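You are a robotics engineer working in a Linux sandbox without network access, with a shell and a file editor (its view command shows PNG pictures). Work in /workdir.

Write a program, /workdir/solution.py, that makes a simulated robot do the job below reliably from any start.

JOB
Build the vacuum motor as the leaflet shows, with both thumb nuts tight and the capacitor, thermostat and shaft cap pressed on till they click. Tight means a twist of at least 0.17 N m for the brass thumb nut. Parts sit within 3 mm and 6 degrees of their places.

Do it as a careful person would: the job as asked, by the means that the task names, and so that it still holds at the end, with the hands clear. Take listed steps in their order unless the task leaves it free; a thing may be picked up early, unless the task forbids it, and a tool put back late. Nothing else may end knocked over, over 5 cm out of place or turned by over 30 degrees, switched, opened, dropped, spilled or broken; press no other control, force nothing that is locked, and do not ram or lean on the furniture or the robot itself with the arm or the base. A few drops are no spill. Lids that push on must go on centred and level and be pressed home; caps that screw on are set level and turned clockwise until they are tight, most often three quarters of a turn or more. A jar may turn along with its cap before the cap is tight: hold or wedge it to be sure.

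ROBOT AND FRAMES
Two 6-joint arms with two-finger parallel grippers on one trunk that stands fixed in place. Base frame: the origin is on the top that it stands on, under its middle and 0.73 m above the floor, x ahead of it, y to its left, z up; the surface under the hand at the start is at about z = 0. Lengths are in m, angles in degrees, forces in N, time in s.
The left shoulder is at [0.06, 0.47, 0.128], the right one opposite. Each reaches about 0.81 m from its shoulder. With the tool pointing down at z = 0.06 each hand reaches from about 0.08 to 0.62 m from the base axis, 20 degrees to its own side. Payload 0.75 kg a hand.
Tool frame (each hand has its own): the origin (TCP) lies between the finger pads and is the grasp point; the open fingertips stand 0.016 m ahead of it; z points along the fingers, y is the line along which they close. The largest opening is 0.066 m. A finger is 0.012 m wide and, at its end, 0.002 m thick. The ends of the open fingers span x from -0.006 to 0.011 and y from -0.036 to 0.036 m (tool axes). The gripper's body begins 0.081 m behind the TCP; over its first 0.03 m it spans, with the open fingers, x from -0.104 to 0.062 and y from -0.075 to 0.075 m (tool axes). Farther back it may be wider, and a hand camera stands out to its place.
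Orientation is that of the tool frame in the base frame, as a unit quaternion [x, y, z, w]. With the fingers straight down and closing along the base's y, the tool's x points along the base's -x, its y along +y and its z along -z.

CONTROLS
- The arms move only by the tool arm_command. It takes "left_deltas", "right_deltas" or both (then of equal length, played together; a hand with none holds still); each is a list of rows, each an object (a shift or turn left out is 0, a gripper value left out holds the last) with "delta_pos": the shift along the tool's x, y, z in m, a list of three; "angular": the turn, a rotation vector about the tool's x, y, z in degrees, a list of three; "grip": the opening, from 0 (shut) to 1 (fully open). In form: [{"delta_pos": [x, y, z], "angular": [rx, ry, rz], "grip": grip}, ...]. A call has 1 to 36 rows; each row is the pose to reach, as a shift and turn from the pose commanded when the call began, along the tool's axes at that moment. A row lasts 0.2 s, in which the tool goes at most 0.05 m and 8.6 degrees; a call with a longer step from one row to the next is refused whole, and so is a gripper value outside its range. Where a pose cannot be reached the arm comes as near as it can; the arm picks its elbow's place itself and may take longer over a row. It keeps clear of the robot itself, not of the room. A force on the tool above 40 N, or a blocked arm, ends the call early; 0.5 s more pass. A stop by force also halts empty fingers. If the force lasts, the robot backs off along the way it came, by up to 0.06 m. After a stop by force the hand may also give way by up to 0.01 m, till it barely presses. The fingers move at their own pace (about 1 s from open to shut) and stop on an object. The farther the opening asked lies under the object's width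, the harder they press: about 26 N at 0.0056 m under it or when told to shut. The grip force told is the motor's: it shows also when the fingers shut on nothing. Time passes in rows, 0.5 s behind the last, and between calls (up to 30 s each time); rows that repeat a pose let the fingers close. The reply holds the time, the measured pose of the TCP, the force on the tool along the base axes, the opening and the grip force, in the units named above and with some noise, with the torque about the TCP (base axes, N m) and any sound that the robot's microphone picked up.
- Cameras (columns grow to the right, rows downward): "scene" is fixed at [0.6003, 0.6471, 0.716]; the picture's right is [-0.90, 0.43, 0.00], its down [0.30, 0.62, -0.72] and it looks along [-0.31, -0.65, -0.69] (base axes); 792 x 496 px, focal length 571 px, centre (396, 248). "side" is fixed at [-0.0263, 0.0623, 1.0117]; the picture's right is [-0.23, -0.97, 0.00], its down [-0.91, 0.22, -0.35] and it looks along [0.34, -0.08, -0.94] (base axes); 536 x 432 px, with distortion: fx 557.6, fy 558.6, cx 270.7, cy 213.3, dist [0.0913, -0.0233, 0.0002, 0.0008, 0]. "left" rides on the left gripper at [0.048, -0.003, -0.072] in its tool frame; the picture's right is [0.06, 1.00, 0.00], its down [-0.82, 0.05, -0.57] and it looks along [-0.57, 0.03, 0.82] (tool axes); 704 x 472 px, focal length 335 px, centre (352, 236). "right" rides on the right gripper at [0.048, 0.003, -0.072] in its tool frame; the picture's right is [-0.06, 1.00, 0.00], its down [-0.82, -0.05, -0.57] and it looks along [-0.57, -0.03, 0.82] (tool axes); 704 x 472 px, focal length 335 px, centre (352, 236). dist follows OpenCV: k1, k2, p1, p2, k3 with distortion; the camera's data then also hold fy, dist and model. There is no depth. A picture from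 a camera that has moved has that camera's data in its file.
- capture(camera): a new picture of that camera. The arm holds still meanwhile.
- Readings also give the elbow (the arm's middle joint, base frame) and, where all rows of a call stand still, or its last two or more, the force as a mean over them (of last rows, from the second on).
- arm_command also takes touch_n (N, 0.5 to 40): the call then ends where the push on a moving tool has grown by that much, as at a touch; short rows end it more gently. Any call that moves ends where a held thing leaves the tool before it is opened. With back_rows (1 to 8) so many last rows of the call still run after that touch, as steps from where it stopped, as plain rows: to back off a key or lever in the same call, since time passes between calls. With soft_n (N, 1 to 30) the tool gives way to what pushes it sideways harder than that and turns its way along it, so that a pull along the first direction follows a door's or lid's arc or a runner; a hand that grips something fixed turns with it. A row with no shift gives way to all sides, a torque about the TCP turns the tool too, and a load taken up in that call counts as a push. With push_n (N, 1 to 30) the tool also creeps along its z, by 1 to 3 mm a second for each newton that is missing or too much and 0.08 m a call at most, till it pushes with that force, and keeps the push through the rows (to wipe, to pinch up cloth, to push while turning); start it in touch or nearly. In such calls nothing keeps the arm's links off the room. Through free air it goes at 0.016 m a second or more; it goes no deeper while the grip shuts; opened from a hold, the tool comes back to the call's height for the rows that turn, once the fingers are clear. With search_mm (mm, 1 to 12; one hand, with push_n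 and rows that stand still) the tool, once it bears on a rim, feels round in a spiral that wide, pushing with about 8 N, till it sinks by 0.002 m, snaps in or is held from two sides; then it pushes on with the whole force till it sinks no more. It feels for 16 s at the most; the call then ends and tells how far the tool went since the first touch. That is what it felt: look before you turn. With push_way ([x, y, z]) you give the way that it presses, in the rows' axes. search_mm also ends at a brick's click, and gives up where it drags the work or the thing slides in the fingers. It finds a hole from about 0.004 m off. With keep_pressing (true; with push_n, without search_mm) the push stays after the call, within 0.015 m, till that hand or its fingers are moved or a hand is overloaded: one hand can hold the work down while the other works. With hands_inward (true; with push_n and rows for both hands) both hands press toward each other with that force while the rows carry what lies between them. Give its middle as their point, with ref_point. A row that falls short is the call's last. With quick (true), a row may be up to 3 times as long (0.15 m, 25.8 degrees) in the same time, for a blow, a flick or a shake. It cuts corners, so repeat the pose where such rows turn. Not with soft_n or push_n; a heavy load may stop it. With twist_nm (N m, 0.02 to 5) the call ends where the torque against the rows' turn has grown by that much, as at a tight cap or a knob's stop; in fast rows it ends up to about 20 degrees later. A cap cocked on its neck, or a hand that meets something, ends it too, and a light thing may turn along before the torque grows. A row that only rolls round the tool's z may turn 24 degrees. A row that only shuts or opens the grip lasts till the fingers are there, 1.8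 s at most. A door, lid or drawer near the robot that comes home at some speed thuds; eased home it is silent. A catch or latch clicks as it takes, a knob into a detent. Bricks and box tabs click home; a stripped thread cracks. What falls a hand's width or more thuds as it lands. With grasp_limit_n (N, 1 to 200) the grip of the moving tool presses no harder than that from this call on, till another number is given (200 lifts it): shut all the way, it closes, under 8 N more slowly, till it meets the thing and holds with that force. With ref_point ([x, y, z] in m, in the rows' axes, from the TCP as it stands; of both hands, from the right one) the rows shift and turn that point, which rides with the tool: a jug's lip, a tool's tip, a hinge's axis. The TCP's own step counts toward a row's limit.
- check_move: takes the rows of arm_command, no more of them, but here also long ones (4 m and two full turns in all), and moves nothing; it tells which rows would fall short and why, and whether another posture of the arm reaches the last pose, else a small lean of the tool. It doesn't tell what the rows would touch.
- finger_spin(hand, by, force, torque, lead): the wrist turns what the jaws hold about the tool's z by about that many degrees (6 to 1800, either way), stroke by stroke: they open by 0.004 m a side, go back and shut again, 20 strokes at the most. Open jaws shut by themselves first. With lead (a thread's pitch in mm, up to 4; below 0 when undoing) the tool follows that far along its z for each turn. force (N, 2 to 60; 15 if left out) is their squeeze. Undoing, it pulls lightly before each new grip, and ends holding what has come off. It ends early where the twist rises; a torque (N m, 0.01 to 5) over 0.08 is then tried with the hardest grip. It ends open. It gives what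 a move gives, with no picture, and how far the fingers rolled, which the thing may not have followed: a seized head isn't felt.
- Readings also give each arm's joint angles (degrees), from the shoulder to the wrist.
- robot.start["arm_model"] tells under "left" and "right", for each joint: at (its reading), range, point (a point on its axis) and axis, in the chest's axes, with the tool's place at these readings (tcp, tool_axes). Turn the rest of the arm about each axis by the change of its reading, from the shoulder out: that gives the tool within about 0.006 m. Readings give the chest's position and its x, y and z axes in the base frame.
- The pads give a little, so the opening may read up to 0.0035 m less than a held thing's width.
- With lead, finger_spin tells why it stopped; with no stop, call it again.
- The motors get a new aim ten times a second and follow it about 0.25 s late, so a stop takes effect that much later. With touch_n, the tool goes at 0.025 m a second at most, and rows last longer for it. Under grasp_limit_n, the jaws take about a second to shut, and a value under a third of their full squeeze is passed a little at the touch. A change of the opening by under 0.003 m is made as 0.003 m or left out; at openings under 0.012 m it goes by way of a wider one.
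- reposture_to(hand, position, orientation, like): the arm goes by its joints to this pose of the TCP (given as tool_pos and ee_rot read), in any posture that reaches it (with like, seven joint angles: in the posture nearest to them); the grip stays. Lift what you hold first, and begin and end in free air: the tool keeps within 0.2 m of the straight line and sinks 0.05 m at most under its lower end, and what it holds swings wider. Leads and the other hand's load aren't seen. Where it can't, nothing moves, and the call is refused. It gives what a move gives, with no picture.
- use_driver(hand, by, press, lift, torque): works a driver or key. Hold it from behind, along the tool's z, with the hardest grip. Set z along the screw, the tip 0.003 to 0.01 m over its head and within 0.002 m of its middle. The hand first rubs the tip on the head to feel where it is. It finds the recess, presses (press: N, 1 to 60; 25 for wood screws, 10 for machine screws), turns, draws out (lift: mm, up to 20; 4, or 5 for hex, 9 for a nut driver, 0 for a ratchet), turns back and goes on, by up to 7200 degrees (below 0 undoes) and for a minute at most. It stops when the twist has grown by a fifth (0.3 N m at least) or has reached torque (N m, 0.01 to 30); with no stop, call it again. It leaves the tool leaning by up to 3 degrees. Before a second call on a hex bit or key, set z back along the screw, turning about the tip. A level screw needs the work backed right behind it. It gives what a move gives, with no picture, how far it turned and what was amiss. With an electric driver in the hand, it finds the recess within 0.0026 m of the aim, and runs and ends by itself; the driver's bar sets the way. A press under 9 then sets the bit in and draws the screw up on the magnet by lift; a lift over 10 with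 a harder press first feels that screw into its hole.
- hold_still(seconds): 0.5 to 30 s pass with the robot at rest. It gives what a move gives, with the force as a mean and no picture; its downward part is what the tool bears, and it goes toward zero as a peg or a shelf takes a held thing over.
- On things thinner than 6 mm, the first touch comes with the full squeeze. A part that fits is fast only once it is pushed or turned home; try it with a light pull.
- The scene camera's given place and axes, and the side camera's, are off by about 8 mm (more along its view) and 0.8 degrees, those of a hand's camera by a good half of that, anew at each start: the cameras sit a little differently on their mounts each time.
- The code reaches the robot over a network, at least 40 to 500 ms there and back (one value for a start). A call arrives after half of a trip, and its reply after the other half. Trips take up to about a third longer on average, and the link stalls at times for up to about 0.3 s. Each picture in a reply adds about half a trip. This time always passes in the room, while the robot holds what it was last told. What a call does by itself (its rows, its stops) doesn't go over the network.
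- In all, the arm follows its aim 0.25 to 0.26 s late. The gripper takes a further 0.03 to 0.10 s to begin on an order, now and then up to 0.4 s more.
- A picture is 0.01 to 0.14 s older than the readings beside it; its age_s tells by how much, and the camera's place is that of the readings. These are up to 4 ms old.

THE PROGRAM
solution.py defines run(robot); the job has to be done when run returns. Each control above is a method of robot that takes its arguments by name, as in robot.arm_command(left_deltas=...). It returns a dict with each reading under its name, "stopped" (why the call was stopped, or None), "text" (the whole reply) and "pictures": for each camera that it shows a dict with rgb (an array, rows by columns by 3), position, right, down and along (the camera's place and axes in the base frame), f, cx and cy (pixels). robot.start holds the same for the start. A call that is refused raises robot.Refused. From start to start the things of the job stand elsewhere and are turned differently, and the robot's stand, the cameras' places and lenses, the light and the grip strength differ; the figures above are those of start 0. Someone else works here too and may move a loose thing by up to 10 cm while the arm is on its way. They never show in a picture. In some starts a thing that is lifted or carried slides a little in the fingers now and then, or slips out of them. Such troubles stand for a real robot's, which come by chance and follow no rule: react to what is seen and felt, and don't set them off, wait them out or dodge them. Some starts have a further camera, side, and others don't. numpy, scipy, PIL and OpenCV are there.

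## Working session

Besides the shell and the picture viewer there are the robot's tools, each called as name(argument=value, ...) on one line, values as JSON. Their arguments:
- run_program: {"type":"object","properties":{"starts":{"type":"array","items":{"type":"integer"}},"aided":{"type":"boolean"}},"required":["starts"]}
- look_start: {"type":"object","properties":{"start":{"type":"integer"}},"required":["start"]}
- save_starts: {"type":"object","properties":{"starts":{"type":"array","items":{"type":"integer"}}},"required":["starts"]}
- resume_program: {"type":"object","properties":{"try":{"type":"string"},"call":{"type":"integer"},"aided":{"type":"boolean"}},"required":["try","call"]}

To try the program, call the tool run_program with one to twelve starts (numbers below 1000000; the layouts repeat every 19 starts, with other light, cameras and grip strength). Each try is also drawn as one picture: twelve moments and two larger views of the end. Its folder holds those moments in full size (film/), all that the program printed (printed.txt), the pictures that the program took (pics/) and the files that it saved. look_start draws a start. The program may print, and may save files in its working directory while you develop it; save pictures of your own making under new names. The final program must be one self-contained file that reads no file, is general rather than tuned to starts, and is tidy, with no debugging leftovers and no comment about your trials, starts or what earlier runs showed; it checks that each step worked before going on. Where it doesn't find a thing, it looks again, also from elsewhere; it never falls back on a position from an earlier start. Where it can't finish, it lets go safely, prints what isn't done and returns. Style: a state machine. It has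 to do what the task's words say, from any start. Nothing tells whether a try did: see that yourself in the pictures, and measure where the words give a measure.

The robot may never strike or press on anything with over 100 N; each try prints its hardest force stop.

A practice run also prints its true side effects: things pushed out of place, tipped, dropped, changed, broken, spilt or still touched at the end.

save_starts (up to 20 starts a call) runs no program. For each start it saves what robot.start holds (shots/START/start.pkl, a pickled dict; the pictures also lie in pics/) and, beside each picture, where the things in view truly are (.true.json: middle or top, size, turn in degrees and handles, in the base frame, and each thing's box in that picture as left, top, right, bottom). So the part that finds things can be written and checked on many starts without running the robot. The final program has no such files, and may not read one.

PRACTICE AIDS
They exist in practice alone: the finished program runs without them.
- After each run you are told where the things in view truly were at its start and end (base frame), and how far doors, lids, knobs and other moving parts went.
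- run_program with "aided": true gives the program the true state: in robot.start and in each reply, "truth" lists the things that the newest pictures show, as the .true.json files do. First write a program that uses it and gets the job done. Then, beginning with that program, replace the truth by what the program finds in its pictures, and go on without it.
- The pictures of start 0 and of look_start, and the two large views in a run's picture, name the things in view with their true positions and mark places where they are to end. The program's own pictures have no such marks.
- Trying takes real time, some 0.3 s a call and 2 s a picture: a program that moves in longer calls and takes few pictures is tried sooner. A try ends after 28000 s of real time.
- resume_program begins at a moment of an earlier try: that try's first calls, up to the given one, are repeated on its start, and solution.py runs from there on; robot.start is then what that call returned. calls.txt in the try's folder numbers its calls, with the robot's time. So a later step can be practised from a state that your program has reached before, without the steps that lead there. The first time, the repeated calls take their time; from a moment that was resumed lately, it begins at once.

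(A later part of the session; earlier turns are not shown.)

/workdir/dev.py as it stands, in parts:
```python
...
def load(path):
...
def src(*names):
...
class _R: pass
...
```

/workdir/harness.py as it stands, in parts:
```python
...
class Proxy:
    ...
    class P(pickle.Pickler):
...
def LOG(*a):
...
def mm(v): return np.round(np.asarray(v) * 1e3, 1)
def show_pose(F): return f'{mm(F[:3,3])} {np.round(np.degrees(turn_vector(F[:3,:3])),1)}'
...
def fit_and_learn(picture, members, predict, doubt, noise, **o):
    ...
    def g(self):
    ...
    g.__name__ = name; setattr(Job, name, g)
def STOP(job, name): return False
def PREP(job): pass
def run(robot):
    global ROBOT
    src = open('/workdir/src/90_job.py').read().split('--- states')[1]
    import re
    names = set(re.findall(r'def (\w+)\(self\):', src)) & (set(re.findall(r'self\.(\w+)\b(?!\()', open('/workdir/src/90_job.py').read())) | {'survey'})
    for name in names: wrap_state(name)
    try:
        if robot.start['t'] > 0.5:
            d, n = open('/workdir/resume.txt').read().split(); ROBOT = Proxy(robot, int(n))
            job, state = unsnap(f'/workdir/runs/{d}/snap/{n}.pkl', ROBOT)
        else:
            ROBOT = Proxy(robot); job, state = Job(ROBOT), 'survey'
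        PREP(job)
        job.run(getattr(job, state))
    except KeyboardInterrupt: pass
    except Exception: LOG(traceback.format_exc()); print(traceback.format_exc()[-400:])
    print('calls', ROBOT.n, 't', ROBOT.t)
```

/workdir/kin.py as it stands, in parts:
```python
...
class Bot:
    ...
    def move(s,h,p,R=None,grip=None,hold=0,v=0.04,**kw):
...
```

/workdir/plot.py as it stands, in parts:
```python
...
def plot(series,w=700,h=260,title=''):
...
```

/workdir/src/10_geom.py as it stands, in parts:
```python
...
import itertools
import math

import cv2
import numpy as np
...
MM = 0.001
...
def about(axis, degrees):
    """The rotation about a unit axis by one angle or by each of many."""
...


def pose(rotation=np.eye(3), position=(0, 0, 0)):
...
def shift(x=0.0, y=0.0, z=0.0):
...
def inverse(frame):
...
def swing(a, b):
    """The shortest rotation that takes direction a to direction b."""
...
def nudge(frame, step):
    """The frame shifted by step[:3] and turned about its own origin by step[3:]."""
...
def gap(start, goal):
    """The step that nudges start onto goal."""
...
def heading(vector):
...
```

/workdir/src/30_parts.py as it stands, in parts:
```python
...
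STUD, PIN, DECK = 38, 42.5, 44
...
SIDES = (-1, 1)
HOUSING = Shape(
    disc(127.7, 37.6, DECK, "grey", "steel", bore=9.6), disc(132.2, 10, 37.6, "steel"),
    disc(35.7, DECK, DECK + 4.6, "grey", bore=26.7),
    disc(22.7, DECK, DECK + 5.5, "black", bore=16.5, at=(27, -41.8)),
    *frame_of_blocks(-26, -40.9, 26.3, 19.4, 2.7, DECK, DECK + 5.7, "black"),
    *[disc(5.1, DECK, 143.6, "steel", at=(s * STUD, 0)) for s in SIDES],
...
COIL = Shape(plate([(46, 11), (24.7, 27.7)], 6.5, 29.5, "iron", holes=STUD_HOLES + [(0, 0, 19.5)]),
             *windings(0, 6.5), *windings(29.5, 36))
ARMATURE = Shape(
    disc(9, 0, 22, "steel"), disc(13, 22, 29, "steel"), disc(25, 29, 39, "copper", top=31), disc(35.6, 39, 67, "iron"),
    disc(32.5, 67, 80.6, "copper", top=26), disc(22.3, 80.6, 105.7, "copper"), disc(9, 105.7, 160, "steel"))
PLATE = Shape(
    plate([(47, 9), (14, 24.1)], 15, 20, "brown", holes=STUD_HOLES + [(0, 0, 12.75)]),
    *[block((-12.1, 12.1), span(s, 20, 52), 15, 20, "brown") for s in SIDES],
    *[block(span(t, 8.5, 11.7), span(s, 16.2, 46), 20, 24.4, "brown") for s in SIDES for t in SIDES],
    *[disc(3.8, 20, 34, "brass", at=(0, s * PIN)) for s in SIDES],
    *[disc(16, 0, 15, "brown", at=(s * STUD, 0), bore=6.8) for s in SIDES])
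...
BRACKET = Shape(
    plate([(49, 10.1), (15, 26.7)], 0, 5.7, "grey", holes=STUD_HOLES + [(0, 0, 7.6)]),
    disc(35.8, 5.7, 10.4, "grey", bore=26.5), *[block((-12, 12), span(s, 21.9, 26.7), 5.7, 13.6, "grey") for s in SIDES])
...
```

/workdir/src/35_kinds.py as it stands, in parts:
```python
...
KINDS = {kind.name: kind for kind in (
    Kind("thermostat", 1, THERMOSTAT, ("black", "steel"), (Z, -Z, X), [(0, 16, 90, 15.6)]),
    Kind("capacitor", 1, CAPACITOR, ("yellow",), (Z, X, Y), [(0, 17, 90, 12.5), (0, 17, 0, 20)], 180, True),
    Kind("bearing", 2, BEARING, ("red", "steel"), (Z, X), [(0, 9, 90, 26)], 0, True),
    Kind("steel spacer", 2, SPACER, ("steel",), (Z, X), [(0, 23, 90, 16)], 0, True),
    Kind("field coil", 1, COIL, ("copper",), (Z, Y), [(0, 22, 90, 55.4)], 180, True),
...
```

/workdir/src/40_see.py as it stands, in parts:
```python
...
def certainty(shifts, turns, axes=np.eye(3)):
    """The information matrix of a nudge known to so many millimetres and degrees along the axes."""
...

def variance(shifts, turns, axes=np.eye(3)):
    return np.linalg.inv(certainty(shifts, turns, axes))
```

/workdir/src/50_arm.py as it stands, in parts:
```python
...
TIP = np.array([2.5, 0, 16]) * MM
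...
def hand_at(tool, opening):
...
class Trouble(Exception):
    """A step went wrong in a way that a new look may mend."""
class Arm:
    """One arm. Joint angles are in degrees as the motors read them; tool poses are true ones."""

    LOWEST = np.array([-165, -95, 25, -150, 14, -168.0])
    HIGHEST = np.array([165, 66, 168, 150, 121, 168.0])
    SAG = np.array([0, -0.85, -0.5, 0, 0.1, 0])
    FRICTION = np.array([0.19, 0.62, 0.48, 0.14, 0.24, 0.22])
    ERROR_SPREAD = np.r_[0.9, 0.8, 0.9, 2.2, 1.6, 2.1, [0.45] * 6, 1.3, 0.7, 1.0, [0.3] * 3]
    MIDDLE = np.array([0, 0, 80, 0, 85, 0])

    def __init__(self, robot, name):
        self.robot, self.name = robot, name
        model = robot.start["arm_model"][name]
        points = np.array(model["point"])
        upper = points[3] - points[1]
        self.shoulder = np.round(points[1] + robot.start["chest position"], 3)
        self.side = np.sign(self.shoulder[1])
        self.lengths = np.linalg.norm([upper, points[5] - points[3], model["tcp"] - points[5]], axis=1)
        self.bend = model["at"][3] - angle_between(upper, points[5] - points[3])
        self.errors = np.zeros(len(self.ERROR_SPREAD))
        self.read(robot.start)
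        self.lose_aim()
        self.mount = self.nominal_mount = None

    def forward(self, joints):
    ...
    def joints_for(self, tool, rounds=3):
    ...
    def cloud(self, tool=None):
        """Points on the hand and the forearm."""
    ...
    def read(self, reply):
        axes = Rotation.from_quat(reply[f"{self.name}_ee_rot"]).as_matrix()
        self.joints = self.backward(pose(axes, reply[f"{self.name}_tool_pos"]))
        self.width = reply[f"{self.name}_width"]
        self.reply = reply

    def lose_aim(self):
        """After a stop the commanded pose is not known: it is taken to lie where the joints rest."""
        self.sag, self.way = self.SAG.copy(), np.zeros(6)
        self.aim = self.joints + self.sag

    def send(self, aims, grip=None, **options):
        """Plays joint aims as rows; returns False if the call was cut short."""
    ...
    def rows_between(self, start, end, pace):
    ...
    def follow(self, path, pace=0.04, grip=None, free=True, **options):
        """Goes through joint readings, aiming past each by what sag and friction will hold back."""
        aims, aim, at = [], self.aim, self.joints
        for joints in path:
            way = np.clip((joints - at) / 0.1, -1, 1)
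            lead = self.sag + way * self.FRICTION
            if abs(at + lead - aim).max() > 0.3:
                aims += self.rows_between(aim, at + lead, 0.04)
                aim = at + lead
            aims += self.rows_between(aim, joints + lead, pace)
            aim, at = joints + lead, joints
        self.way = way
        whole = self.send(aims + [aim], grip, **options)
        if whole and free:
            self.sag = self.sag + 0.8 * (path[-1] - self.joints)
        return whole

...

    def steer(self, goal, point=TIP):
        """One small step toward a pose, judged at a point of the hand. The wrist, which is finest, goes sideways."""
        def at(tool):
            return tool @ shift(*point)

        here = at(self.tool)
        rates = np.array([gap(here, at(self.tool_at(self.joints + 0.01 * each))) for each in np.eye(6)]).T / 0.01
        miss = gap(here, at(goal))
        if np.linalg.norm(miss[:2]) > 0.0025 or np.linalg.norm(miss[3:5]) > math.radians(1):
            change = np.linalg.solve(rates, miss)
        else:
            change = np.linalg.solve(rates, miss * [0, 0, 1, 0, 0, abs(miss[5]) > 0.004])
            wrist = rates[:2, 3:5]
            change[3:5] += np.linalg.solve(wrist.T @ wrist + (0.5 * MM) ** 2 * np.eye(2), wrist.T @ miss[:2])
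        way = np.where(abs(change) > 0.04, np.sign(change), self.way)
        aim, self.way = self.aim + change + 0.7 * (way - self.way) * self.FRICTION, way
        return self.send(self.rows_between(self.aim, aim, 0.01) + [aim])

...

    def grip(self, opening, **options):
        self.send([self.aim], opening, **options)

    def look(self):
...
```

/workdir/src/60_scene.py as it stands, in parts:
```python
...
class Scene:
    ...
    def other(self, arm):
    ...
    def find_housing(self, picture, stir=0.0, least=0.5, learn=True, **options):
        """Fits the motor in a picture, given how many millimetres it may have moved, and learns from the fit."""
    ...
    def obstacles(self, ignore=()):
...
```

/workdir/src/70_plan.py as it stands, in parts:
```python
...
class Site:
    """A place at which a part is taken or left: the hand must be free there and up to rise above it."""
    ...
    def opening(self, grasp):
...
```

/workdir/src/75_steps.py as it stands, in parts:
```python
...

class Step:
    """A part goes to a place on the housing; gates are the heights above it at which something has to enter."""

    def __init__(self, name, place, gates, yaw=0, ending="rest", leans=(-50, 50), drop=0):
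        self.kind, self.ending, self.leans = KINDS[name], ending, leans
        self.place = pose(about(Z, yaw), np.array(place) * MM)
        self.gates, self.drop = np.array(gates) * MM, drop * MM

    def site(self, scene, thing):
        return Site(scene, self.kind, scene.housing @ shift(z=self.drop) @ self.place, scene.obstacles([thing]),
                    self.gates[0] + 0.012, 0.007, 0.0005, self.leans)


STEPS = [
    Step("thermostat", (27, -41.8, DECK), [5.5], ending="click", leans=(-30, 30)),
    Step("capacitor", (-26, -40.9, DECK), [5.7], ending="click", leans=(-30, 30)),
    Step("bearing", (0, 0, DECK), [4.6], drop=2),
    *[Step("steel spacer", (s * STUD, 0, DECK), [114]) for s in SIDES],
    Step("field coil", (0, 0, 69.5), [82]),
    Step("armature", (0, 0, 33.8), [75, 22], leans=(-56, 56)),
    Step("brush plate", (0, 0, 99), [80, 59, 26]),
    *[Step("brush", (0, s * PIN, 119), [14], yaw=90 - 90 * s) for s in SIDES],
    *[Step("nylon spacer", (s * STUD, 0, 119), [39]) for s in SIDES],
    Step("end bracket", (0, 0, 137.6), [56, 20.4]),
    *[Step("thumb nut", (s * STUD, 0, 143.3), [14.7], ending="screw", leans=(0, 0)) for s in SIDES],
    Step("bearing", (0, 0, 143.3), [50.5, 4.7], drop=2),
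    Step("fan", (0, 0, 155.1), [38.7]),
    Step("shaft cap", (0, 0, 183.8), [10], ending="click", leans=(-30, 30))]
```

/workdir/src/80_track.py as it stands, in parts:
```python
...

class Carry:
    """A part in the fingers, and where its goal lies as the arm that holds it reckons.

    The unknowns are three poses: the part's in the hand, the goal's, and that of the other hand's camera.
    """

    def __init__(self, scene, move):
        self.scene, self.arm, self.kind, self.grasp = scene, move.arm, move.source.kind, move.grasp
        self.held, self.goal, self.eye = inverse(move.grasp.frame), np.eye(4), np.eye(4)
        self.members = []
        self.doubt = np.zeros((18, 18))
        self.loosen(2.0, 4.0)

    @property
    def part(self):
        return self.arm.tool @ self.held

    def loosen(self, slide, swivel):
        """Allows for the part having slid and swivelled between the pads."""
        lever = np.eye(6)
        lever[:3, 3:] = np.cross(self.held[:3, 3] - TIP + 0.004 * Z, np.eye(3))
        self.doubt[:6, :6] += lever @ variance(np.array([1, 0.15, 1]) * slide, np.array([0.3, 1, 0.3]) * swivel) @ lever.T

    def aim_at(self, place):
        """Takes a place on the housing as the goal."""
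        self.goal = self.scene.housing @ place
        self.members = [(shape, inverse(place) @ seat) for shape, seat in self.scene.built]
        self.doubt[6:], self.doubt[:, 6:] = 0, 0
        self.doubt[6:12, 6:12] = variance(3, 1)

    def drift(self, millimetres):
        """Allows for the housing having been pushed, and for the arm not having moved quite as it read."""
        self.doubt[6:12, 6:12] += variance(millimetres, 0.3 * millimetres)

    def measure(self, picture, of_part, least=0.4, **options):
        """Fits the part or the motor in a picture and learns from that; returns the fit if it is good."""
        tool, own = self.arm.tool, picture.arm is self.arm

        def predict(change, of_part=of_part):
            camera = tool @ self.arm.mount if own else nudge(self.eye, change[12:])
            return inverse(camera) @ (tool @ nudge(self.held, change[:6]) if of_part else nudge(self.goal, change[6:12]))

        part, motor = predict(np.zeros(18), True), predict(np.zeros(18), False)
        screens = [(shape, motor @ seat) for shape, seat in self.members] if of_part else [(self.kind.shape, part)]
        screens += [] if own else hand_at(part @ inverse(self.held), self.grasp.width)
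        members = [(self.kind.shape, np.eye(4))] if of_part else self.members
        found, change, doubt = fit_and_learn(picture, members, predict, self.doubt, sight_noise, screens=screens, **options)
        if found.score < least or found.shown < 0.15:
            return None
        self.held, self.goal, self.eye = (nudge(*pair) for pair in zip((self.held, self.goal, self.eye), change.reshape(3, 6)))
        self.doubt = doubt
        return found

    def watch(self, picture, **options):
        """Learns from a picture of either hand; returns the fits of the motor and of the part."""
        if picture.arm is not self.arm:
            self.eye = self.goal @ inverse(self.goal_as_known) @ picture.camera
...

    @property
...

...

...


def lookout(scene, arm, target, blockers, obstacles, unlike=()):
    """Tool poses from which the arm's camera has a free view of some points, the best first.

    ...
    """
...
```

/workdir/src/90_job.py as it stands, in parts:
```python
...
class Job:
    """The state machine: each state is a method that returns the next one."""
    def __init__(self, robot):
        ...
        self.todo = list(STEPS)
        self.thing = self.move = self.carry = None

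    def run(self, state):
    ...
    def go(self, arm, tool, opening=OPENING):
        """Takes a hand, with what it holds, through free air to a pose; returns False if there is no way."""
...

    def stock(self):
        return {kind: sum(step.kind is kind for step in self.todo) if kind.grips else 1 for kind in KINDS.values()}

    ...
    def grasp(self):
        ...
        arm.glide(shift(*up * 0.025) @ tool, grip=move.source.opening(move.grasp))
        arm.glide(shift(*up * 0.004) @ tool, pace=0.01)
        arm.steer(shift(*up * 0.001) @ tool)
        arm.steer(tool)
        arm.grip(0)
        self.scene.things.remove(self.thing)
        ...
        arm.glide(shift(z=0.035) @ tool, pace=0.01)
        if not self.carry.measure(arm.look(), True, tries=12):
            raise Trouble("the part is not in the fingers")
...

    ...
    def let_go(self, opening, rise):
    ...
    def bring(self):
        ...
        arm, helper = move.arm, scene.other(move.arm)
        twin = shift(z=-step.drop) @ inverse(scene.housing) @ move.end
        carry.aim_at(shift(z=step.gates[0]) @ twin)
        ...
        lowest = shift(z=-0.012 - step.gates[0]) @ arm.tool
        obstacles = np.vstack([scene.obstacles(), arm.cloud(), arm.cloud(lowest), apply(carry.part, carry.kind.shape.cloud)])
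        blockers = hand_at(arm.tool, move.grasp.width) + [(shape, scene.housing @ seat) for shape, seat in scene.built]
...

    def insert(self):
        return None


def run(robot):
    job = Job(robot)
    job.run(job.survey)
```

```bash
cd /workdir && grep -v ' fit ' runs/016_start2/log.txt | cut -c1-200
```

```text
92 0s INSERT thermostat cpu2
94 0s seen [ 0.1 -0.3 15.8] [-0.3 -0.5  0.1]
96 0s seen [-0.  -0.5 15.9] [-0.3 -0.1  0.1]
97 237s near [-0.4  0.8  4.5] [0.2 0.1 0.2] [-0.12, -0.26, -0.3, 0.39, -0.07, -0.25] [-0.5, -1.8, 2.9] [0.21, 0.06, 0.03] None []
98 239s touch [ 0.1 -0.3 -0.7] [0.2 0.2 0.1] [-0.1, -0.31, 0.26, 0.47, -0.73, -0.51] [-1.6, 0.8, 11.1] [0.19, 0.29, 0.09] None []
99 241s deep3 [ 0.2 -0.4 -0.7] [0.1 0.  0.1] [-0.1, -0.03, 0.42, 0.46, -1.02, -0.43] [-2.1, 2.0, 16.2] [0.26, 0.32, 0.03] None []
100 243s deep6 [ 0.4 -0.  -4.8] [ 0.2 -0.1  0. ] [-0.01, -0.11, 0.31, 0.26, -0.9, -0.37] [-1.6, 2.1, 13.8] [0.29, 0.26, 0.1] None ['heard: snap']
101 245s deep9 [ 0.4 -0.2 -4.8] [-0.  -0.2  0. ] [0.07, 0.24, 0.35, -0.0, -1.04, -0.31] [-2.2, 2.7, 16.5] [0.44, 0.21, 0.05] None []
102 247s deep12 [ 0.6 -0.5 -4.9] [-0.4 -0.5 -0.2] [0.09, 0.75, 0.09, 0.02, -0.76, -0.52] [-2.4, 2.8, 19.0] [0.36, 0.19, 0.07] None []
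103 249s deep15 [ 0.7 -0.7 -5. ] [-0.6 -0.7 -0.2] [0.1, 1.06, 0.17, -0.01, -0.93, -0.28] [-3.9, 6.9, 23.5] [0.3, 0.31, 0.09] None []
104 252s deep18 [ 1.2 -0.8 -5.4] [-0.6 -0.7 -0.2] [0.08, 1.22, 0.46, 0.03, -1.35, -0.41] [-5.5, 10.1, 25.5] [0.36, 0.26, 0.07] None []
105 255s deep21 [ 1.4 -1.  -5.9] [-0.7 -0.8 -0.5] [0.02, 1.46, 0.57, 0.05, -1.54, -0.63] [-7.1, 12.8, 29.4] [0.68, 0.46, 0.12] None []
106 257s back [ 1.4 -1.1 -5.9] [-0.1 -0.1 -0.6] [-0.03, -0.04, -0.4, 0.15, -0.44, -0.11] [-7.2, 14.5, 7.4] [-0.15, -0.18, -0.07] None []
107 258s j0 1 [ 1.4 -1.2 -5.9] [-0.2  0.1 -0.7] [0.84, -0.03, -0.37, 0.45, -0.42, -0.47] [-7.4, 11.9, 7.6] [-0.02, -0.16, -0.06] None []
108 260s j0 2 [ 1.4 -1.2 -5.9] [-0.3  0.1 -0.5] [1.85, -0.04, -0.35, 0.44, -0.45, -0.24] [-8.6, 5.0, 8.5] [0.18, 0.19, 0.06] None []
109 262s j0 -1 [ 1.4 -1.2 -5.6] [ 0.  -0.1 -0.7] [-1.0, -0.11, -0.23, 0.11, -0.64, -0.21] [-2.6, 9.7, 8.3] [-0.02, 0.18, 0.01] None []
110 264s j0 -2 [ 1.5 -1.2 -5.7] [ 0.2 -0.2 -0.9] [-1.93, -0.14, -0.19, -0.06, -0.68, -0.31] [-1.7, 12.3, 7.1] [-0.18, 0.2, 0.02] None []
111 266s j0 0 [ 1.5 -1.3 -5.7] [ 0.2 -0.2 -0.9] [0.08, -0.16, -0.17, -0.06, -0.69, -0.31] [-3.9, 7.4, 8.6] [0.04, 0.08, 0.0] None []
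112 267s j1 1 [ 1.5 -1.5 -5.7] [ 0. -0. -1.] [-0.04, 0.53, -0.12, 0.24, -0.67, -0.67] [-6.2, 9.8, 15.6] [0.36, 0.17, 0.01] None []
113 269s j1 2 [ 1.5 -1.6 -5.7] [ 0.  -0.  -0.9] [-0.03, 1.2, -0.09, 0.24, -0.7, -0.54] [-7.7, 14.4, 18.6] [0.04, 0.11, -0.07] None []
114 271s j1 -1 [ 1.7 -1.8 -5.7] [-0.1 -0.1 -0.6] [-0.02, -0.85, -0.17, 0.16, -0.55, -0.12] [-0.4, -0.9, 5.1] [0.22, 0.24, 0.07] None []
115 273s j1 -2 [ 1.8 -1.8 -5.7] [-0.2 -0.3 -0.6] [0.0, -1.46, -0.33, 0.08, -0.33, -0.04] [2.3, -7.6, 2.6] [0.34, 0.27, 0.11] None []
116 275s j1 0 [ 1.7 -1.9 -5.8] [-0.2 -0.3 -0.7] [0.02, -0.07, -0.35, 0.07, -0.3, -0.14] [-2.9, 5.3, 8.1] [0.35, 0.03, 0.02] None []
117 276s j2 1 [ 1.7 -1.9 -5.8] [-0.2 -0.3 -0.7] [0.02, -0.07, 0.35, 0.07, -0.3, -0.14] [1.4, -2.7, 12.7] [0.35, 0.29, 0.14] None []
118 278s j2 2 [ 1.7 -1.9 -5.7] [-0.6 -0.5 -0.9] [-0.04, 0.27, 0.52, 0.17, 0.39, -0.38] [1.7, -4.4, 9.6] [0.02, 0.15, 0.11] None []
119 280s j2 -1 [ 1.7 -1.9 -5.8] [-0.1 -0.1 -0.7] [-0.01, -0.19, -0.84, 0.16, -0.54, -0.23] [-7.3, 14.8, 2.3] [-0.14, -0.2, -0.11] None []
120 282s j2 -2 [ 1.9 -2.2 -5.8] [-0.1 -0.1 -0.6] [-0.0, -0.25, -1.44, 0.16, -0.59, -0.12] [-8.6, 15.0, 1.3] [0.2, 0.07, 0.0] None []
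121 283s j2 0 [ 1.9 -2.3 -5.8] [-0.3 -0.3 -0.7] [0.0, -0.08, -0.33, 0.13, -0.2, -0.17] [-1.6, 1.9, 8.5] [0.22, 0.28, 0.1] None []
122 285s j3 1 [ 2.3 -2.4 -5.9] [-0.1 -0.5 -0.9] [0.09, -0.14, -0.26, 0.85, -0.21, -0.2] [-4.8, 8.5, 5.5] [-0.16, 0.22, 0.07] None []
123 287s j3 2 [ 2.6 -2.4 -5.9] [ 0.3 -1.3 -1.3] [0.48, -0.14, -0.37, 0.84, -0.13, 0.15] [-4.8, 3.6, 8.5] [-0.05, 0.5, 0.08] None []
124 289s j3 -1 [ 2.5 -2.5 -5.8] [-0.5  0.  -0.9] [-0.23, -0.18, -0.13, -0.41, -0.27, -0.83] [-1.5, 5.6, 8.2] [0.2, -0.15, -0.11] None []
125 290s j3 -2 [ 2.5 -2.6 -5.9] [-0.7  0.2 -0.5] [-0.37, -0.14, -0.19, -1.09, -0.16, -0.63] [1.1, 2.9, 10.3] [0.54, -0.12, -0.08] None []
126 292s j3 0 [ 2.5 -2.6 -5.9] [-0.5  0.  -0.6] [-0.22, -0.22, -0.07, 0.57, -0.32, -0.47] [-1.8, 4.8, 7.5] [0.09, 0.29, 0.08] None []
127 294s j4 1 [ 2.5 -2.5 -5.9] [-0.3 -0.2 -0.6] [-0.1, -0.22, -0.11, 0.27, 0.68, -0.22] [1.8, -3.3, 6.4] [-0.07, 0.25, 0.06] None []
128 296s j4 2 [ 0.6 -1.2 -5.9] [ 0.3  0.  -0.2] [0.12, -0.3, 0.05, 0.05, 0.85, 0.34] [0.3, -0.6, 1.8] [-0.51, 0.09, -0.04] None []
129 298s j4 -1 [ 0.7 -1.4 -5.8] [ 0.2  0.  -0.7] [0.08, -0.25, -0.03, 0.12, -1.97, -0.17] [-6.0, 10.6, 12.0] [0.45, 0.19, -0.01] None []
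130 299s j4 -2 [ 3.5 -5.9 -5.7] [-1.  -0.8 -1. ] [0.1, -0.14, -0.3, 0.03, -1.26, -0.16] [-3.7, 4.3, 14.0] [0.58, 0.25, 0.07] None ['heard: pop']
131 301s j4 0 [ 3.4 -5.9 -5.7] [-1.  -0.7 -0.9] [0.06, -0.17, -0.22, 0.15, 0.65, -0.15] [-2.2, 2.8, 2.5] [-0.19, -0.14, -0.1] None []
132 303s j5 1 [ 3.2 -5.8 -5.7] [-0.7 -0.5 -2. ] [0.04, -0.35, 0.11, 0.31, 0.22, 0.04] [-1.0, 2.7, 3.0] [-0.21, -0.1, 0.0] None []
133 305s j5 2 [ 2.9 -5.2 -5.7] [-0.2 -0.5 -3.7] [0.07, -0.35, 0.11, 0.24, 0.08, -0.16] [-2.3, 3.3, 3.7] [-0.27, -0.14, -0.02] None []
134 306s j5 -1 [ 3.5 -5.  -5.8] [-0.8 -0.5  0.5] [0.04, -0.37, 0.1, 0.04, 0.04, -0.31] [0.6, -4.4, 6.9] [0.17, 0.21, 0.06] None []
135 308s j5 -2 [ 3.7 -5.1 -5.8] [-1.  -0.5  1.5] [0.03, -0.37, 0.1, 0.05, 0.05, -0.9] [-0.8, 1.1, 6.8] [0.0, -0.11, -0.08] None []
136 310s j5 0 [ 3.3 -5.2 -5.9] [-0.7 -0.6 -0.5] [0.06, -0.32, 0.0, 0.09, 0.19, 0.16] [0.2, -4.4, 7.8] [0.21, 0.23, 0.11] None []
```

```bash
cd /workdir && cat > t23.py <<'EOF'
from dev import *
m=src()
r=_R() if 0 else type('R',(),{})();r.start=pickle.load(open('shots/2/start.pkl','rb'))
a=m.Arm(r,'left')
D=pickle.load(open('runs/016_start2/stiff.pkl','rb'))
T=[];E=[]
for t,aim,q,F,Fm,M in D:
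    J=np.array([m.gap(a.forward(q),a.forward(q+.01*e)) for e in np.eye(6)]).T/np.radians(.01)
    T.append(-J.T@np.r_[Fm if Fm is not None else F,M]);E.append(aim-q)
T=np.array(T);E=np.array(E)
import matplotlib;matplotlib.use('Agg');import matplotlib.pyplot as P
f,ax=P.subplots(2,3,figsize=(13,7))
for j in range(6):
    A=np.c_[np.radians(E[:,j]),np.ones(len(E))];c=np.linalg.lstsq(A,T[:,j],rcond=None)[0]
    print(j,c,'zero at',-np.degrees(c[1]/c[0]),'res',np.std(A@c-T[:,j]))
    ax.flat[j].plot(E[:,j],T[:,j],'.-',lw=.3)
P.savefig('v/a.png')
EOF
python3 t23.py
```

```text
Traceback (most recent call last):
  File "/workdir/t23.py", line 11, in <module>
    import matplotlib;matplotlib.use('Agg');import matplotlib.pyplot as P
    ^^^^^^^^^^^^^^^^^
ModuleNotFoundError: No module named 'matplotlib'
```

```bash
cd /workdir && sed -i '/matplotlib/d;/P\.sub/d;/ax\.flat/d;/savefig/d' t23.py && cat >> t23.py <<'EOF'
for e,t,d in zip(E,T,D): print(d[0].ljust(8),np.round(e,2),np.round(t,2))
EOF
python3 t23.py
```

```text
0 [63.3039  0.0744] zero at -0.06736450572559059 res 0.22273142160632303
1 [248.3388   4.4303] zero at -1.02214363357633 res 1.5402098477782884
2 [282.9296   1.6463] zero at -0.33339375042214425 res 1.2474223196421426
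3 [43.3289 -0.2194] zero at 0.29016876466064095 res 0.19755406249025645
4 [75.0964 -0.4973] zero at 0.37943115811592026 res 0.939503176717072
5 [8.2224 0.0386] zero at -0.2691397514871728 res 0.059199812972308065
near     [-0.12 -0.26 -0.3   0.39 -0.07 -0.25] [ 0.57  1.2   1.09  0.06  0.14 -0.02]
touch    [-0.1  -0.31  0.26  0.47 -0.73 -0.51] [ 0.4   4.86  2.64  0.03 -0.36  0.05]
deep3    [-0.1  -0.03  0.42  0.46 -1.02 -0.43] [ 0.4   7.12  3.72 -0.17 -0.59 -0.02]
deep6    [-0.01 -0.11  0.31  0.26 -0.9  -0.37] [ 0.1   5.98  2.99 -0.21 -0.65  0.04]
deep9    [ 0.07  0.24  0.35 -0.   -1.04 -0.31] [ 0.27  7.1   3.46 -0.36 -0.85 -0.05]
deep12   [ 0.09  0.75  0.09  0.02 -0.76 -0.52] [ 0.31  8.35  4.26 -0.4  -0.73 -0.01]
deep15   [ 0.1   1.06  0.17 -0.01 -0.93 -0.28] [ 0.01 10.26  4.32 -0.41 -1.48  0.03]
deep18   [ 0.08  1.22  0.46  0.03 -1.35 -0.41] [-0.02 11.    3.8  -0.47 -2.18 -0.01]
deep21   [ 0.02  1.46  0.57  0.05 -1.54 -0.63] [ 0.   12.31  3.66 -0.43 -3.06 -0.02]
back     [-0.03 -0.04 -0.4   0.15 -0.44 -0.11] [-0.15  2.91 -2.46 -0.01 -2.85 -0.04]
j0 1     [ 0.84 -0.03 -0.37  0.45 -0.42 -0.47] [ 0.89  2.97 -1.66  0.26 -2.35 -0.06]
j0 2     [ 1.85 -0.04 -0.35  0.44 -0.45 -0.24] [ 1.92  3.65  0.23  0.74 -1.46  0.02]
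j0 -1    [-1.   -0.11 -0.23  0.11 -0.64 -0.21] [-1.28  3.03 -1.1  -0.27 -2.14  0.02]
j0 -2    [-1.93 -0.14 -0.19 -0.06 -0.68 -0.31] [-2.26  3.09 -1.17 -0.53 -2.16  0.06]
j0 0     [ 0.08 -0.16 -0.17 -0.06 -0.69 -0.31] [-0.28  3.34 -0.36 -0.09 -1.72 -0.01]
j1 1     [-0.04  0.53 -0.12  0.24 -0.67 -0.67] [ 0.15  6.56  1.17 -0.2  -2.2  -0.07]
j1 2     [-0.03  1.2  -0.09  0.24 -0.7  -0.54] [ 0.05  7.95  0.62 -0.17 -2.95 -0.08]
j1 -1    [-0.02 -0.85 -0.17  0.16 -0.55 -0.12] [ 0.19  2.48  1.3   0.05 -0.31  0.02]
j1 -2    [ 0.   -1.46 -0.33  0.08 -0.33 -0.04] [ 0.28  1.41  2.4  -0.    0.85  0.04]
j1 0     [ 0.02 -0.07 -0.35  0.07 -0.3  -0.14] [ 0.17  3.48  0.85 -0.2  -1.08 -0.06]
j2 1     [ 0.02 -0.07  0.35  0.07 -0.3  -0.14] [ 0.19  5.47  3.87 -0.21  0.17  0.06]
j2 2     [-0.04  0.27  0.52  0.17  0.39 -0.38] [ 0.19  5.91  5.11 -0.31  1.13  0.11]
j2 -1    [-0.01 -0.19 -0.84  0.16 -0.54 -0.23] [-0.28  1.32 -3.39  0.   -2.85 -0.08]
j2 -2    [-0.   -0.25 -1.44  0.16 -0.59 -0.12] [-0.09 -0.33 -4.93  0.38 -3.55 -0.04]
j2 0     [ 0.   -0.08 -0.33  0.13 -0.2  -0.17] [ 0.29  4.68  2.74 -0.03 -0.2   0.06]
j3 1     [ 0.09 -0.14 -0.26  0.85 -0.21 -0.2 ] [-0.07  2.05 -1.26  0.35 -1.71  0.11]
j3 2     [ 0.48 -0.14 -0.37  0.84 -0.13  0.15] [ 0.75  2.99  0.06  0.69 -1.24  0.1 ]
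j3 -1    [-0.23 -0.18 -0.13 -0.41 -0.27 -0.83] [-0.18  3.81  0.48 -0.48 -1.35 -0.15]
j3 -2    [-0.37 -0.14 -0.19 -1.09 -0.16 -0.63] [-0.47  4.43  2.12 -0.84 -0.67 -0.2 ]
j3 0     [-0.22 -0.22 -0.07  0.57 -0.32 -0.47] [-0.13  2.76 -0.05  0.16 -1.33  0.07]
j4 1     [-0.1  -0.22 -0.11  0.27  0.68 -0.22] [0.07 2.9  2.71 0.01 0.71 0.08]
j4 2     [ 0.12 -0.3   0.05  0.05  0.85  0.34] [-0.1   1.5   1.21  0.11  0.55  0.07]
j4 -1    [ 0.08 -0.25 -0.03  0.12 -1.97 -0.17] [ 0.3   5.25  0.34 -0.09 -2.3  -0.11]
j4 -2    [ 0.1  -0.14 -0.3   0.03 -1.26 -0.16] [ 0.22  5.3   1.09 -0.13 -1.84 -0.05]
j4 0     [ 0.06 -0.17 -0.22  0.15  0.65 -0.15] [-0.06  1.46  0.13 -0.16 -0.35 -0.06]
j5 1     [ 0.04 -0.35  0.11  0.31  0.22  0.04] [ 0.04  1.55  0.36 -0.03 -0.23  0.04]
j5 2     [ 0.07 -0.35  0.11  0.24  0.08 -0.16] [-0.08  1.96  0.49 -0.11 -0.26  0.04]
j5 -1    [ 0.04 -0.37  0.1   0.04  0.04 -0.31] [ 0.22  3.66  2.98 -0.12  0.46  0.03]
j5 -2    [ 0.03 -0.37  0.1   0.05  0.05 -0.9 ] [ 0.01  3.17  1.93 -0.38  0.1  -0.08]
j5 0     [ 0.06 -0.32  0.    0.09  0.19  0.16] [ 0.39  3.4   3.27 -0.05  0.74  0.07]
```

```bash
cd /workdir && python3 - <<'EOF'
import re
p='src/50_arm.py';s=open(p).read()
a=s.index('    def steer(self');b=s.index('    def grip(self')
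s=s[:a]+'''    def press(self, goal, force, rows=4):
        """Aims at a pose, and beyond it by as much as makes the joints push straight down with a force."""
        joints = self.joints_for(goal)
        rates = np.array([gap(self.forward(joints), self.forward(joints + 0.01 * each))[2] for each in np.eye(6)]) / math.radians(0.01)
        aim = joints + self.sag - np.degrees(force * rates / self.STIFFNESS)
        return self.send(self.rows_between(self.aim, aim, 0.004) + [aim] * rows)

    def relax(self):
        """Stops pressing."""
        self.send(self.rows_between(self.aim, self.joints + self.sag, 0.02))

'''+s[b:]
s=s.replace('''    ERROR_SPREAD =''','''    STIFFNESS = np.array([63, 250, 280, 43, 75, 9.0])
    ERROR_SPREAD =''',1)
s=s.replace("        self.way = way\n","")
s=s.replace("self.sag, self.way = self.SAG.copy(), np.zeros(6)","self.sag = self.SAG.copy()")
s=s.replace("        self.reply = reply\n","""        self.reply = reply
        self.sounds += re.findall("snap|click|pop", "".join(re.findall("heard:.*", reply["text"])))
""")
s=s.replace("        self.errors = np.zeros(len(self.ERROR_SPREAD))\n","        self.errors, self.sounds = np.zeros(len(self.ERROR_SPREAD)), []\n")
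open(p,'w').write(s)
p='src/10_geom.py';s=open(p).read();s=s.replace("import math\n","import math\nimport re\n");open(p,'w').write(s)

p='src/40_see.py';s=open(p).read()
s=s.replace('''def variance(shifts, turns, axes=np.eye(3)):
    return np.linalg.inv(certainty(shifts, turns, axes))
''','''def variance(shifts, turns, axes=np.eye(3), pivot=np.zeros(3)):
    """The covariance of a nudge whose turns are about a pivot."""
    lever = np.eye(6)
    lever[:3, 3:] = np.cross(-pivot, np.eye(3))
    return lever @ np.linalg.inv(certainty(shifts, turns, axes)) @ lever.T
''')
open(p,'w').write(s)

p='src/75_steps.py';s=open(p).read()
a=s.index('class Step')
s=s[:a]+'''class Step:
    """A part goes to a place on the housing.

    On its way down something has to enter at each gate: a height above the place, and the part that it meets there.
    """

    def __init__(self, name, place, gates, yaw=0, ending="rest", leans=(-50, 50), drop=0):
        self.kind, self.ending, self.leans = KINDS[name], ending, leans
        self.place = pose(about(Z, yaw), np.array(place) * MM)
        self.gates, self.drop = [(height * MM, mate) for height, mate in gates], drop * MM

    def site(self, scene, thing):
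        return Site(scene, self.kind, scene.housing @ shift(z=self.drop) @ self.place, scene.obstacles([thing]),
                    self.gates[0][0] + 0.012, 0.007, 0.0005, self.leans)


STEPS = [
    Step("thermostat", (27, -41.8, DECK), [(5.5, HOUSING)], ending="click", leans=(-30, 30)),
    Step("capacitor", (-26, -40.9, DECK), [(5.7, HOUSING)], ending="click", leans=(-30, 30)),
    Step("bearing", (0, 0, DECK), [(4.6, HOUSING)], drop=2),
    *[Step("steel spacer", (s * STUD, 0, DECK), [(114, HOUSING)]) for s in SIDES],
    Step("field coil", (0, 0, 69.5), [(82, HOUSING)]),
    Step("armature", (0, 0, 33.8), [(71, COIL), (22, HOUSING)], leans=(-56, 56)),
    Step("brush plate", (0, 0, 99), [(80, ARMATURE), (59, HOUSING), (26, HOUSING)]),
    *[Step("brush", (0, s * PIN, 119), [(14, PLATE)], yaw=90 - 90 * s) for s in SIDES],
    *[Step("nylon spacer", (s * STUD, 0, 119), [(39, HOUSING)]) for s in SIDES],
    Step("end bracket", (0, 0, 137.6), [(56, ARMATURE), (20.4, HOUSING)]),
    *[Step("thumb nut", (s * STUD, 0, 143.3), [(14.7, HOUSING)], ending="screw", leans=(0, 0)) for s in SIDES],
    Step("bearing", (0, 0, 143.3), [(50.5, ARMATURE), (4.7, BRACKET)], drop=2),
    Step("fan", (0, 0, 155.1), [(38.7, ARMATURE)]),
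    Step("shaft cap", (0, 0, 183.8), [(10, ARMATURE)], ending="click", leans=(-30, 30))]
'''
open(p,'w').write(s)

p='src/80_track.py';s=open(p).read()
a=s.index('class Carry');b=s.index('def lookout')
s=s[:a]+'''class Carry:
    """A part in the fingers, and where its goal lies as the arm that holds it reckons.

    The unknowns are four poses: the part's in the hand, that of the goal on a perfect motor,
    that of the other hand's camera, and the play of the member that the part meets at the goal.
    """

    def __init__(self, scene, move):
        self.scene, self.arm, self.kind, self.grasp = scene, move.arm, move.source.kind, move.grasp
        self.held, self.spot, self.eye, self.play = inverse(move.grasp.frame), scene.housing, np.eye(4), np.eye(4)
        self.place, self.members, self.mate = np.eye(4), [], None
        self.doubt = np.zeros((24, 24))
        self.loosen(2.0, 4.0)

    @property
    def part(self):
        return self.arm.tool @ self.held

    @property
    def goal(self):
        return self.spot @ self.play

    @property
    def offset(self):
        """The part's pose as seen from its goal."""
        return inverse(self.goal) @ self.part

    def loosen(self, slide, swivel):
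        """Allows for the part having slid and swivelled between the pads."""
        pinch = TIP - 0.004 * Z - self.held[:3, 3]
        self.doubt[:6, :6] += variance(np.array([1, 0.15, 1]) * slide, np.array([0.3, 1, 0.3]) * swivel, pivot=pinch)

    def drift(self, millimetres):
        """Allows for the housing having been pushed, and for the arm not having moved quite as it read."""
        self.doubt[6:12, 6:12] += variance(millimetres, 0.3 * millimetres)

    def aim_at(self, place, mate):
        """Takes a place on the housing as the goal."""
        self.spot, self.place, self.play, self.mate = self.spot @ inverse(self.place) @ place, place, np.eye(4), mate
        self.members = [(shape, inverse(place) @ seat) for shape, seat in self.scene.built]
        self.doubt[6:], self.doubt[:, 6:] = 0, 0
        self.doubt[6:12, 6:12] = variance(3, 1)
        if mate is ARMATURE:
            self.doubt[18:, 18:] = variance(0.4, (1.2, 1.2, 0.01), pivot=(0.05 - place[2, 3]) * Z)
        elif mate is not HOUSING:
            self.doubt[18:, 18:] = variance(0.5, (0.2, 0.2, 0.7), pivot=inverse(place)[:3, 3] * [1, 1, 0])

    def measure(self, picture, body, least=0.4, **options):
        """Fits the "part", the "motor" or the "mate" in a picture and learns from that; returns the fit if it is good."""
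        tool, own = self.arm.tool, picture.arm is self.arm

        def predict(change, body=body):
            held, spot, eye, play = (nudge(*pair) for pair in zip((self.held, self.spot, self.eye, self.play), change.reshape(4, 6)))
            return inverse(tool @ self.arm.mount if own else eye) @ {"part": tool @ held, "motor": spot, "mate": spot @ play}[body]

        pieces = [("part", self.kind.shape, np.eye(4))] + [
            ("mate" if shape is self.mate and shape is not HOUSING else "motor", shape, seat) for shape, seat in self.members]
        frames = {name: predict(np.zeros(24), name) for name in ("part", "motor", "mate")}
        members = [(shape, seat) for name, shape, seat in pieces if name == body]
        screens = [(shape, frames[name] @ seat) for name, shape, seat in pieces if name != body]
        screens += [] if own else hand_at(frames["part"] @ inverse(self.held), self.grasp.width)
        found, change, doubt = fit_and_learn(picture, members, predict, self.doubt, sight_noise, screens=screens, **options)
        if found.score < least or found.shown < 0.15:
            return None
        self.held, self.spot, self.eye, self.play = (
            nudge(*pair) for pair in zip((self.held, self.spot, self.eye, self.play), change.reshape(4, 6)))
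        self.doubt = doubt
        return found

    def watch(self, picture, **options):
        """Learns from a picture of either hand; returns the fits of the motor and of the part."""
        if picture.arm is not self.arm:
            self.eye = self.spot @ inverse(self.scene.housing @ self.place) @ picture.camera
            self.doubt[12:18], self.doubt[:, 12:18] = 0, 0
            self.doubt[12:18, 12:18] = variance(4, 1)
        motor = self.measure(picture, "motor", **options)
        if self.mate is not HOUSING:
            self.measure(picture, "mate", **options)
        return motor, self.measure(picture, "part", **options)

    def tool_for(self, frame):
        """The tool pose that brings the part to a pose, with the least turn if the part is round."""
        if not self.kind.period:
            frame = pose(swing(self.part[:3, 2], frame[:3, 2]) @ self.part[:3, :3], frame[:3, 3])
        return frame @ inverse(self.held)

    def tool_at(self, height, aside=(0, 0)):
        """The tool pose that holds the part upright at a height above the goal."""
        return self.tool_for(self.spot @ pose(about(Z, heading(self.play[:3, 0])), self.play[:3, 3] + [*aside, height]))


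'''+s[b:]
open(p,'w').write(s)

p='src/90_job.py';s=open(p).read()
s=s.replace("self.thing = self.move = self.carry = None","self.thing = self.goal = self.move = self.carry = self.seat = None\n        self.gates = []")
s=s.replace('''        arm.glide(shift(*up * 0.004) @ tool, pace=0.01)
        arm.steer(shift(*up * 0.001) @ tool)
        arm.steer(tool)
''','''        arm.glide(shift(*up * 0.008) @ tool, pace=0.008)
        arm.glide(tool, pace=0.005, free=False)
        arm.relax()
''')
s=s.replace('arm.look(), True,','arm.look(), "part",')
a=s.index("        twin = shift(z=-step.drop)");b=s.index("        obstacles = np.vstack([scene.obstacles(), arm.cloud()")
s=s[:a]+'''        self.seat, self.gates = shift(z=-step.drop) @ inverse(scene.housing) @ move.end, list(step.gates)
        height, mate = self.gates[0]
        carry.aim_at(shift(z=height) @ self.seat, mate)
        if not self.go(arm, shift(z=0.012) @ carry.goal @ move.grasp.frame):
            raise Trouble("there is no way to the motor")
        carry.loosen(0.7, 2)
        lowest = shift(z=-0.012 - height) @ arm.tool
'''+s[b:]
a=s.index("    def insert(self)");b=s.index("def run(robot)")
s=s[:a]+'''    def insert(self):
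        """Takes the part through its next gate."""
        carry, arm = self.carry, self.carry.arm
        height, mate = self.gates[0]
        carry.aim_at(shift(z=height) @ self.seat, mate)
        self.watch()
        arm.glide(carry.tool_at(0.010), pace=0.008)
        self.watch()
        for attempt in range(14):
            aside = 0.0005 * math.sqrt(attempt) * about(Z, 137.5 * attempt)[:2, 0]
            arm.glide(carry.tool_at(0.004, aside), pace=0.004)
            arm.glide(carry.tool_at(-0.004, aside), pace=0.003, free=False)
            if carry.offset[2, 3] < -0.002:
                del self.gates[0]
                return self.insert if self.gates else self.lower
            arm.glide(carry.tool_at(0.010, aside), pace=0.008, free=False)
            if attempt % 3 == 2:
                self.watch()
        raise Trouble("the part does not go in")

    def lower(self):
        """Takes the part down to its seat."""
        carry, arm, depth = self.carry, self.carry.arm, self.step.gates[-1][0]
        aside = carry.offset[:2, 3]
        if self.step.ending == "screw":
            return self.screw
        arm.glide(carry.tool_at(-depth - 0.002, aside), pace=0.005, free=False)
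        if self.step.ending == "click":
            for force in (12, 17, 22, 27, 32):
                if arm.sounds[-1:] not in (["snap"], ["click"]):
                    arm.press(carry.tool_at(-depth, carry.offset[:2, 3]), force)
        arm.relax()
        return self.release

    def screw(self):
        return None

    def release(self):
        """Lets go and checks that the part sits in its place."""
        scene, step, arm = self.scene, self.step, self.carry.arm
        self.let_go(self.goal.opening(self.move.grasp), self.goal.rise)
        scene.built.append((step.kind.shape, self.seat))
        for each in self.arms:
            each.sounds.clear()
            scene.find_housing(each.look(), stir=2, tries=9)
        del self.todo[0]
        return self.choose


'''+s[b:]
s=s.replace('''    def stock(self):''','''    def watch(self):
        """Looks at the held part and its goal with both hands."""
        self.carry.drift(0.3)
        self.carry.loosen(0.3, 1)
        for arm in (self.carry.arm, self.scene.other(self.carry.arm)):
            self.carry.watch(arm.look(), tries=9)

    def stock(self):''')
open(p,'w').write(s)

p='harness.py';s=open(p).read()
s=s.replace("def STOP(job","""_glide, _press, _watch = Arm.glide, Arm.press, Job.watch
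def state_of(a):
    r = a.reply; c = JOB.carry
    return (f"off {show_pose(c.offset)} " if c and c.members and c.arm is a else '') + f"F{r[a.name+'_contact_force']} M{r[a.name+'_moment']} w{a.width*1e3:.1f} {r['stopped'] or ''} {a.sounds or ''}"
def glide(a, goal, **o):
    out = _glide(a, goal, **o); g = gap(goal @ shift(*TIP), a.tool @ shift(*TIP))
    LOG('   glide', a.name[0], 'miss', mm(g[:3]), np.degrees(g[3:]).round(1), state_of(a)); return out
def press(a, goal, force, **o):
    out = _press(a, goal, force, **o); LOG('   press', force, state_of(a)); return out
def watch(job):
    out = _watch(job); c = job.carry; LOG('  WATCH', show_pose(c.offset), 'play', show_pose(c.play), 'held', show_pose(c.grasp.frame @ c.held)); return out
Arm.glide, Arm.press, Job.watch = glide, press, watch
def STOP(job""")
s=s.replace("global ROBOT","global ROBOT, JOB").replace("        PREP(job)\n","        JOB = job; PREP(job)\n")
open(p,'w').write(s)
EOF
cat > exp.py <<'EOF'
def STOP(job,name): return name=='choose' and len(job.todo)<=len(STEPS)-6
def PREP(job):
    for a in job.arms: a.sounds=[]
EOF
./build.sh harness.py exp.py; echo "010_start2 64" > resume.txt
```

```text
1945 solution.py
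```

resume_program(try="010_start2", call=64)

```text
start 2: the program ran to its end; ended at 257 s after 57 calls; force stops 0; side effects: none; picture: runs/017_start2/film.png
truly, at the start (base frame, m): motor housing middle [0.318, 0.085, 0.092], turned -90.0 degrees; ball bearing middle [0.28, 0.214, 0.018], turned -18.0 degrees; ball bearing middle [0.374, -0.283, 0.018], turned 163.0 degrees; long steel spacer middle [0.175, 0.339, 0.016], turned -57.0 degrees; short nylon spacer middle [0.258, -0.179, 0.022], turned 114.0 degrees; long steel spacer middle [0.233, 0.31, 0.028], turned 87.0 degrees; short nylon spacer middle [0.398, -0.225, 0.022], turned 7.0 degrees; field coil middle [0.365, 0.412, 0.03], turned -96.0 degrees; armature middle [0.359, -0.046, 0.031], turned -71.0 degrees; brush plate middle [0.458, 0.3, 0.029], turned -90.0 degrees; carbon brush middle [0.345, 0.279, 0.021], turned -30.0 degrees; carbon brush middle [0.428, -0.134, 0.021], turned -139.0 degrees; end bracket middle [0.471, 0.138, 0.019], turned -107.0 degrees; cooling fan middle [0.331, -0.159, 0.024], turned 30.0 degrees; brass thumb nut middle [0.225, -0.065, 0.023], turned -51.0 degrees; brass thumb nut middle [0.484, -0.182, 0.023], turned 90.0 degrees
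truly, at the end (base frame, m): motor housing middle [0.317, 0.085, 0.092], turned -90.0 degrees; ball bearing middle [0.28, 0.214, 0.018], turned -18.0 degrees; ball bearing middle [0.374, -0.283, 0.018], turned 163.0 degrees; long steel spacer middle [0.175, 0.339, 0.016], turned -57.0 degrees; short nylon spacer middle [0.258, -0.179, 0.022], turned 114.0 degrees; long steel spacer middle [0.233, 0.31, 0.028], turned 87.0 degrees; short nylon spacer middle [0.398, -0.225, 0.022], turned 7.0 degrees; field coil middle [0.365, 0.412, 0.03], turned -96.0 degrees; armature middle [0.363, -0.057, 0.031], turned -71.0 degrees; brush plate middle [0.458, 0.3, 0.029], turned -90.0 degrees; carbon brush middle [0.345, 0.279, 0.021], turned -30.0 degrees; carbon brush middle [0.428, -0.134, 0.021], turned -139.0 degrees; end bracket middle [0.471, 0.138, 0.019], turned -107.0 degrees; cooling fan middle [0.331, -0.159, 0.024], turned 30.0 degrees; brass thumb nut middle [0.225, -0.065, 0.023], turned -51.0 degrees; brass thumb nut middle [0.484, -0.182, 0.023], turned 90.0 degrees
st):
  File "solution.py", line 1939, in run
    job.run(getattr(job, state))
    ~~~~~~~^^^^^^^^^^^^^^^^^^^^^
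  File "solution.py", line 1632, in run
    state = state()
  File "solution.py", line 1907, in g
    try: out = f(self)
               ~^^^^^^
  File "solution.py", line 1739, in grasp
    raise Trouble("the part is not in the fingers")
<run_path>.Trouble: the part is not in the fingers

calls 121 t 256.0
```

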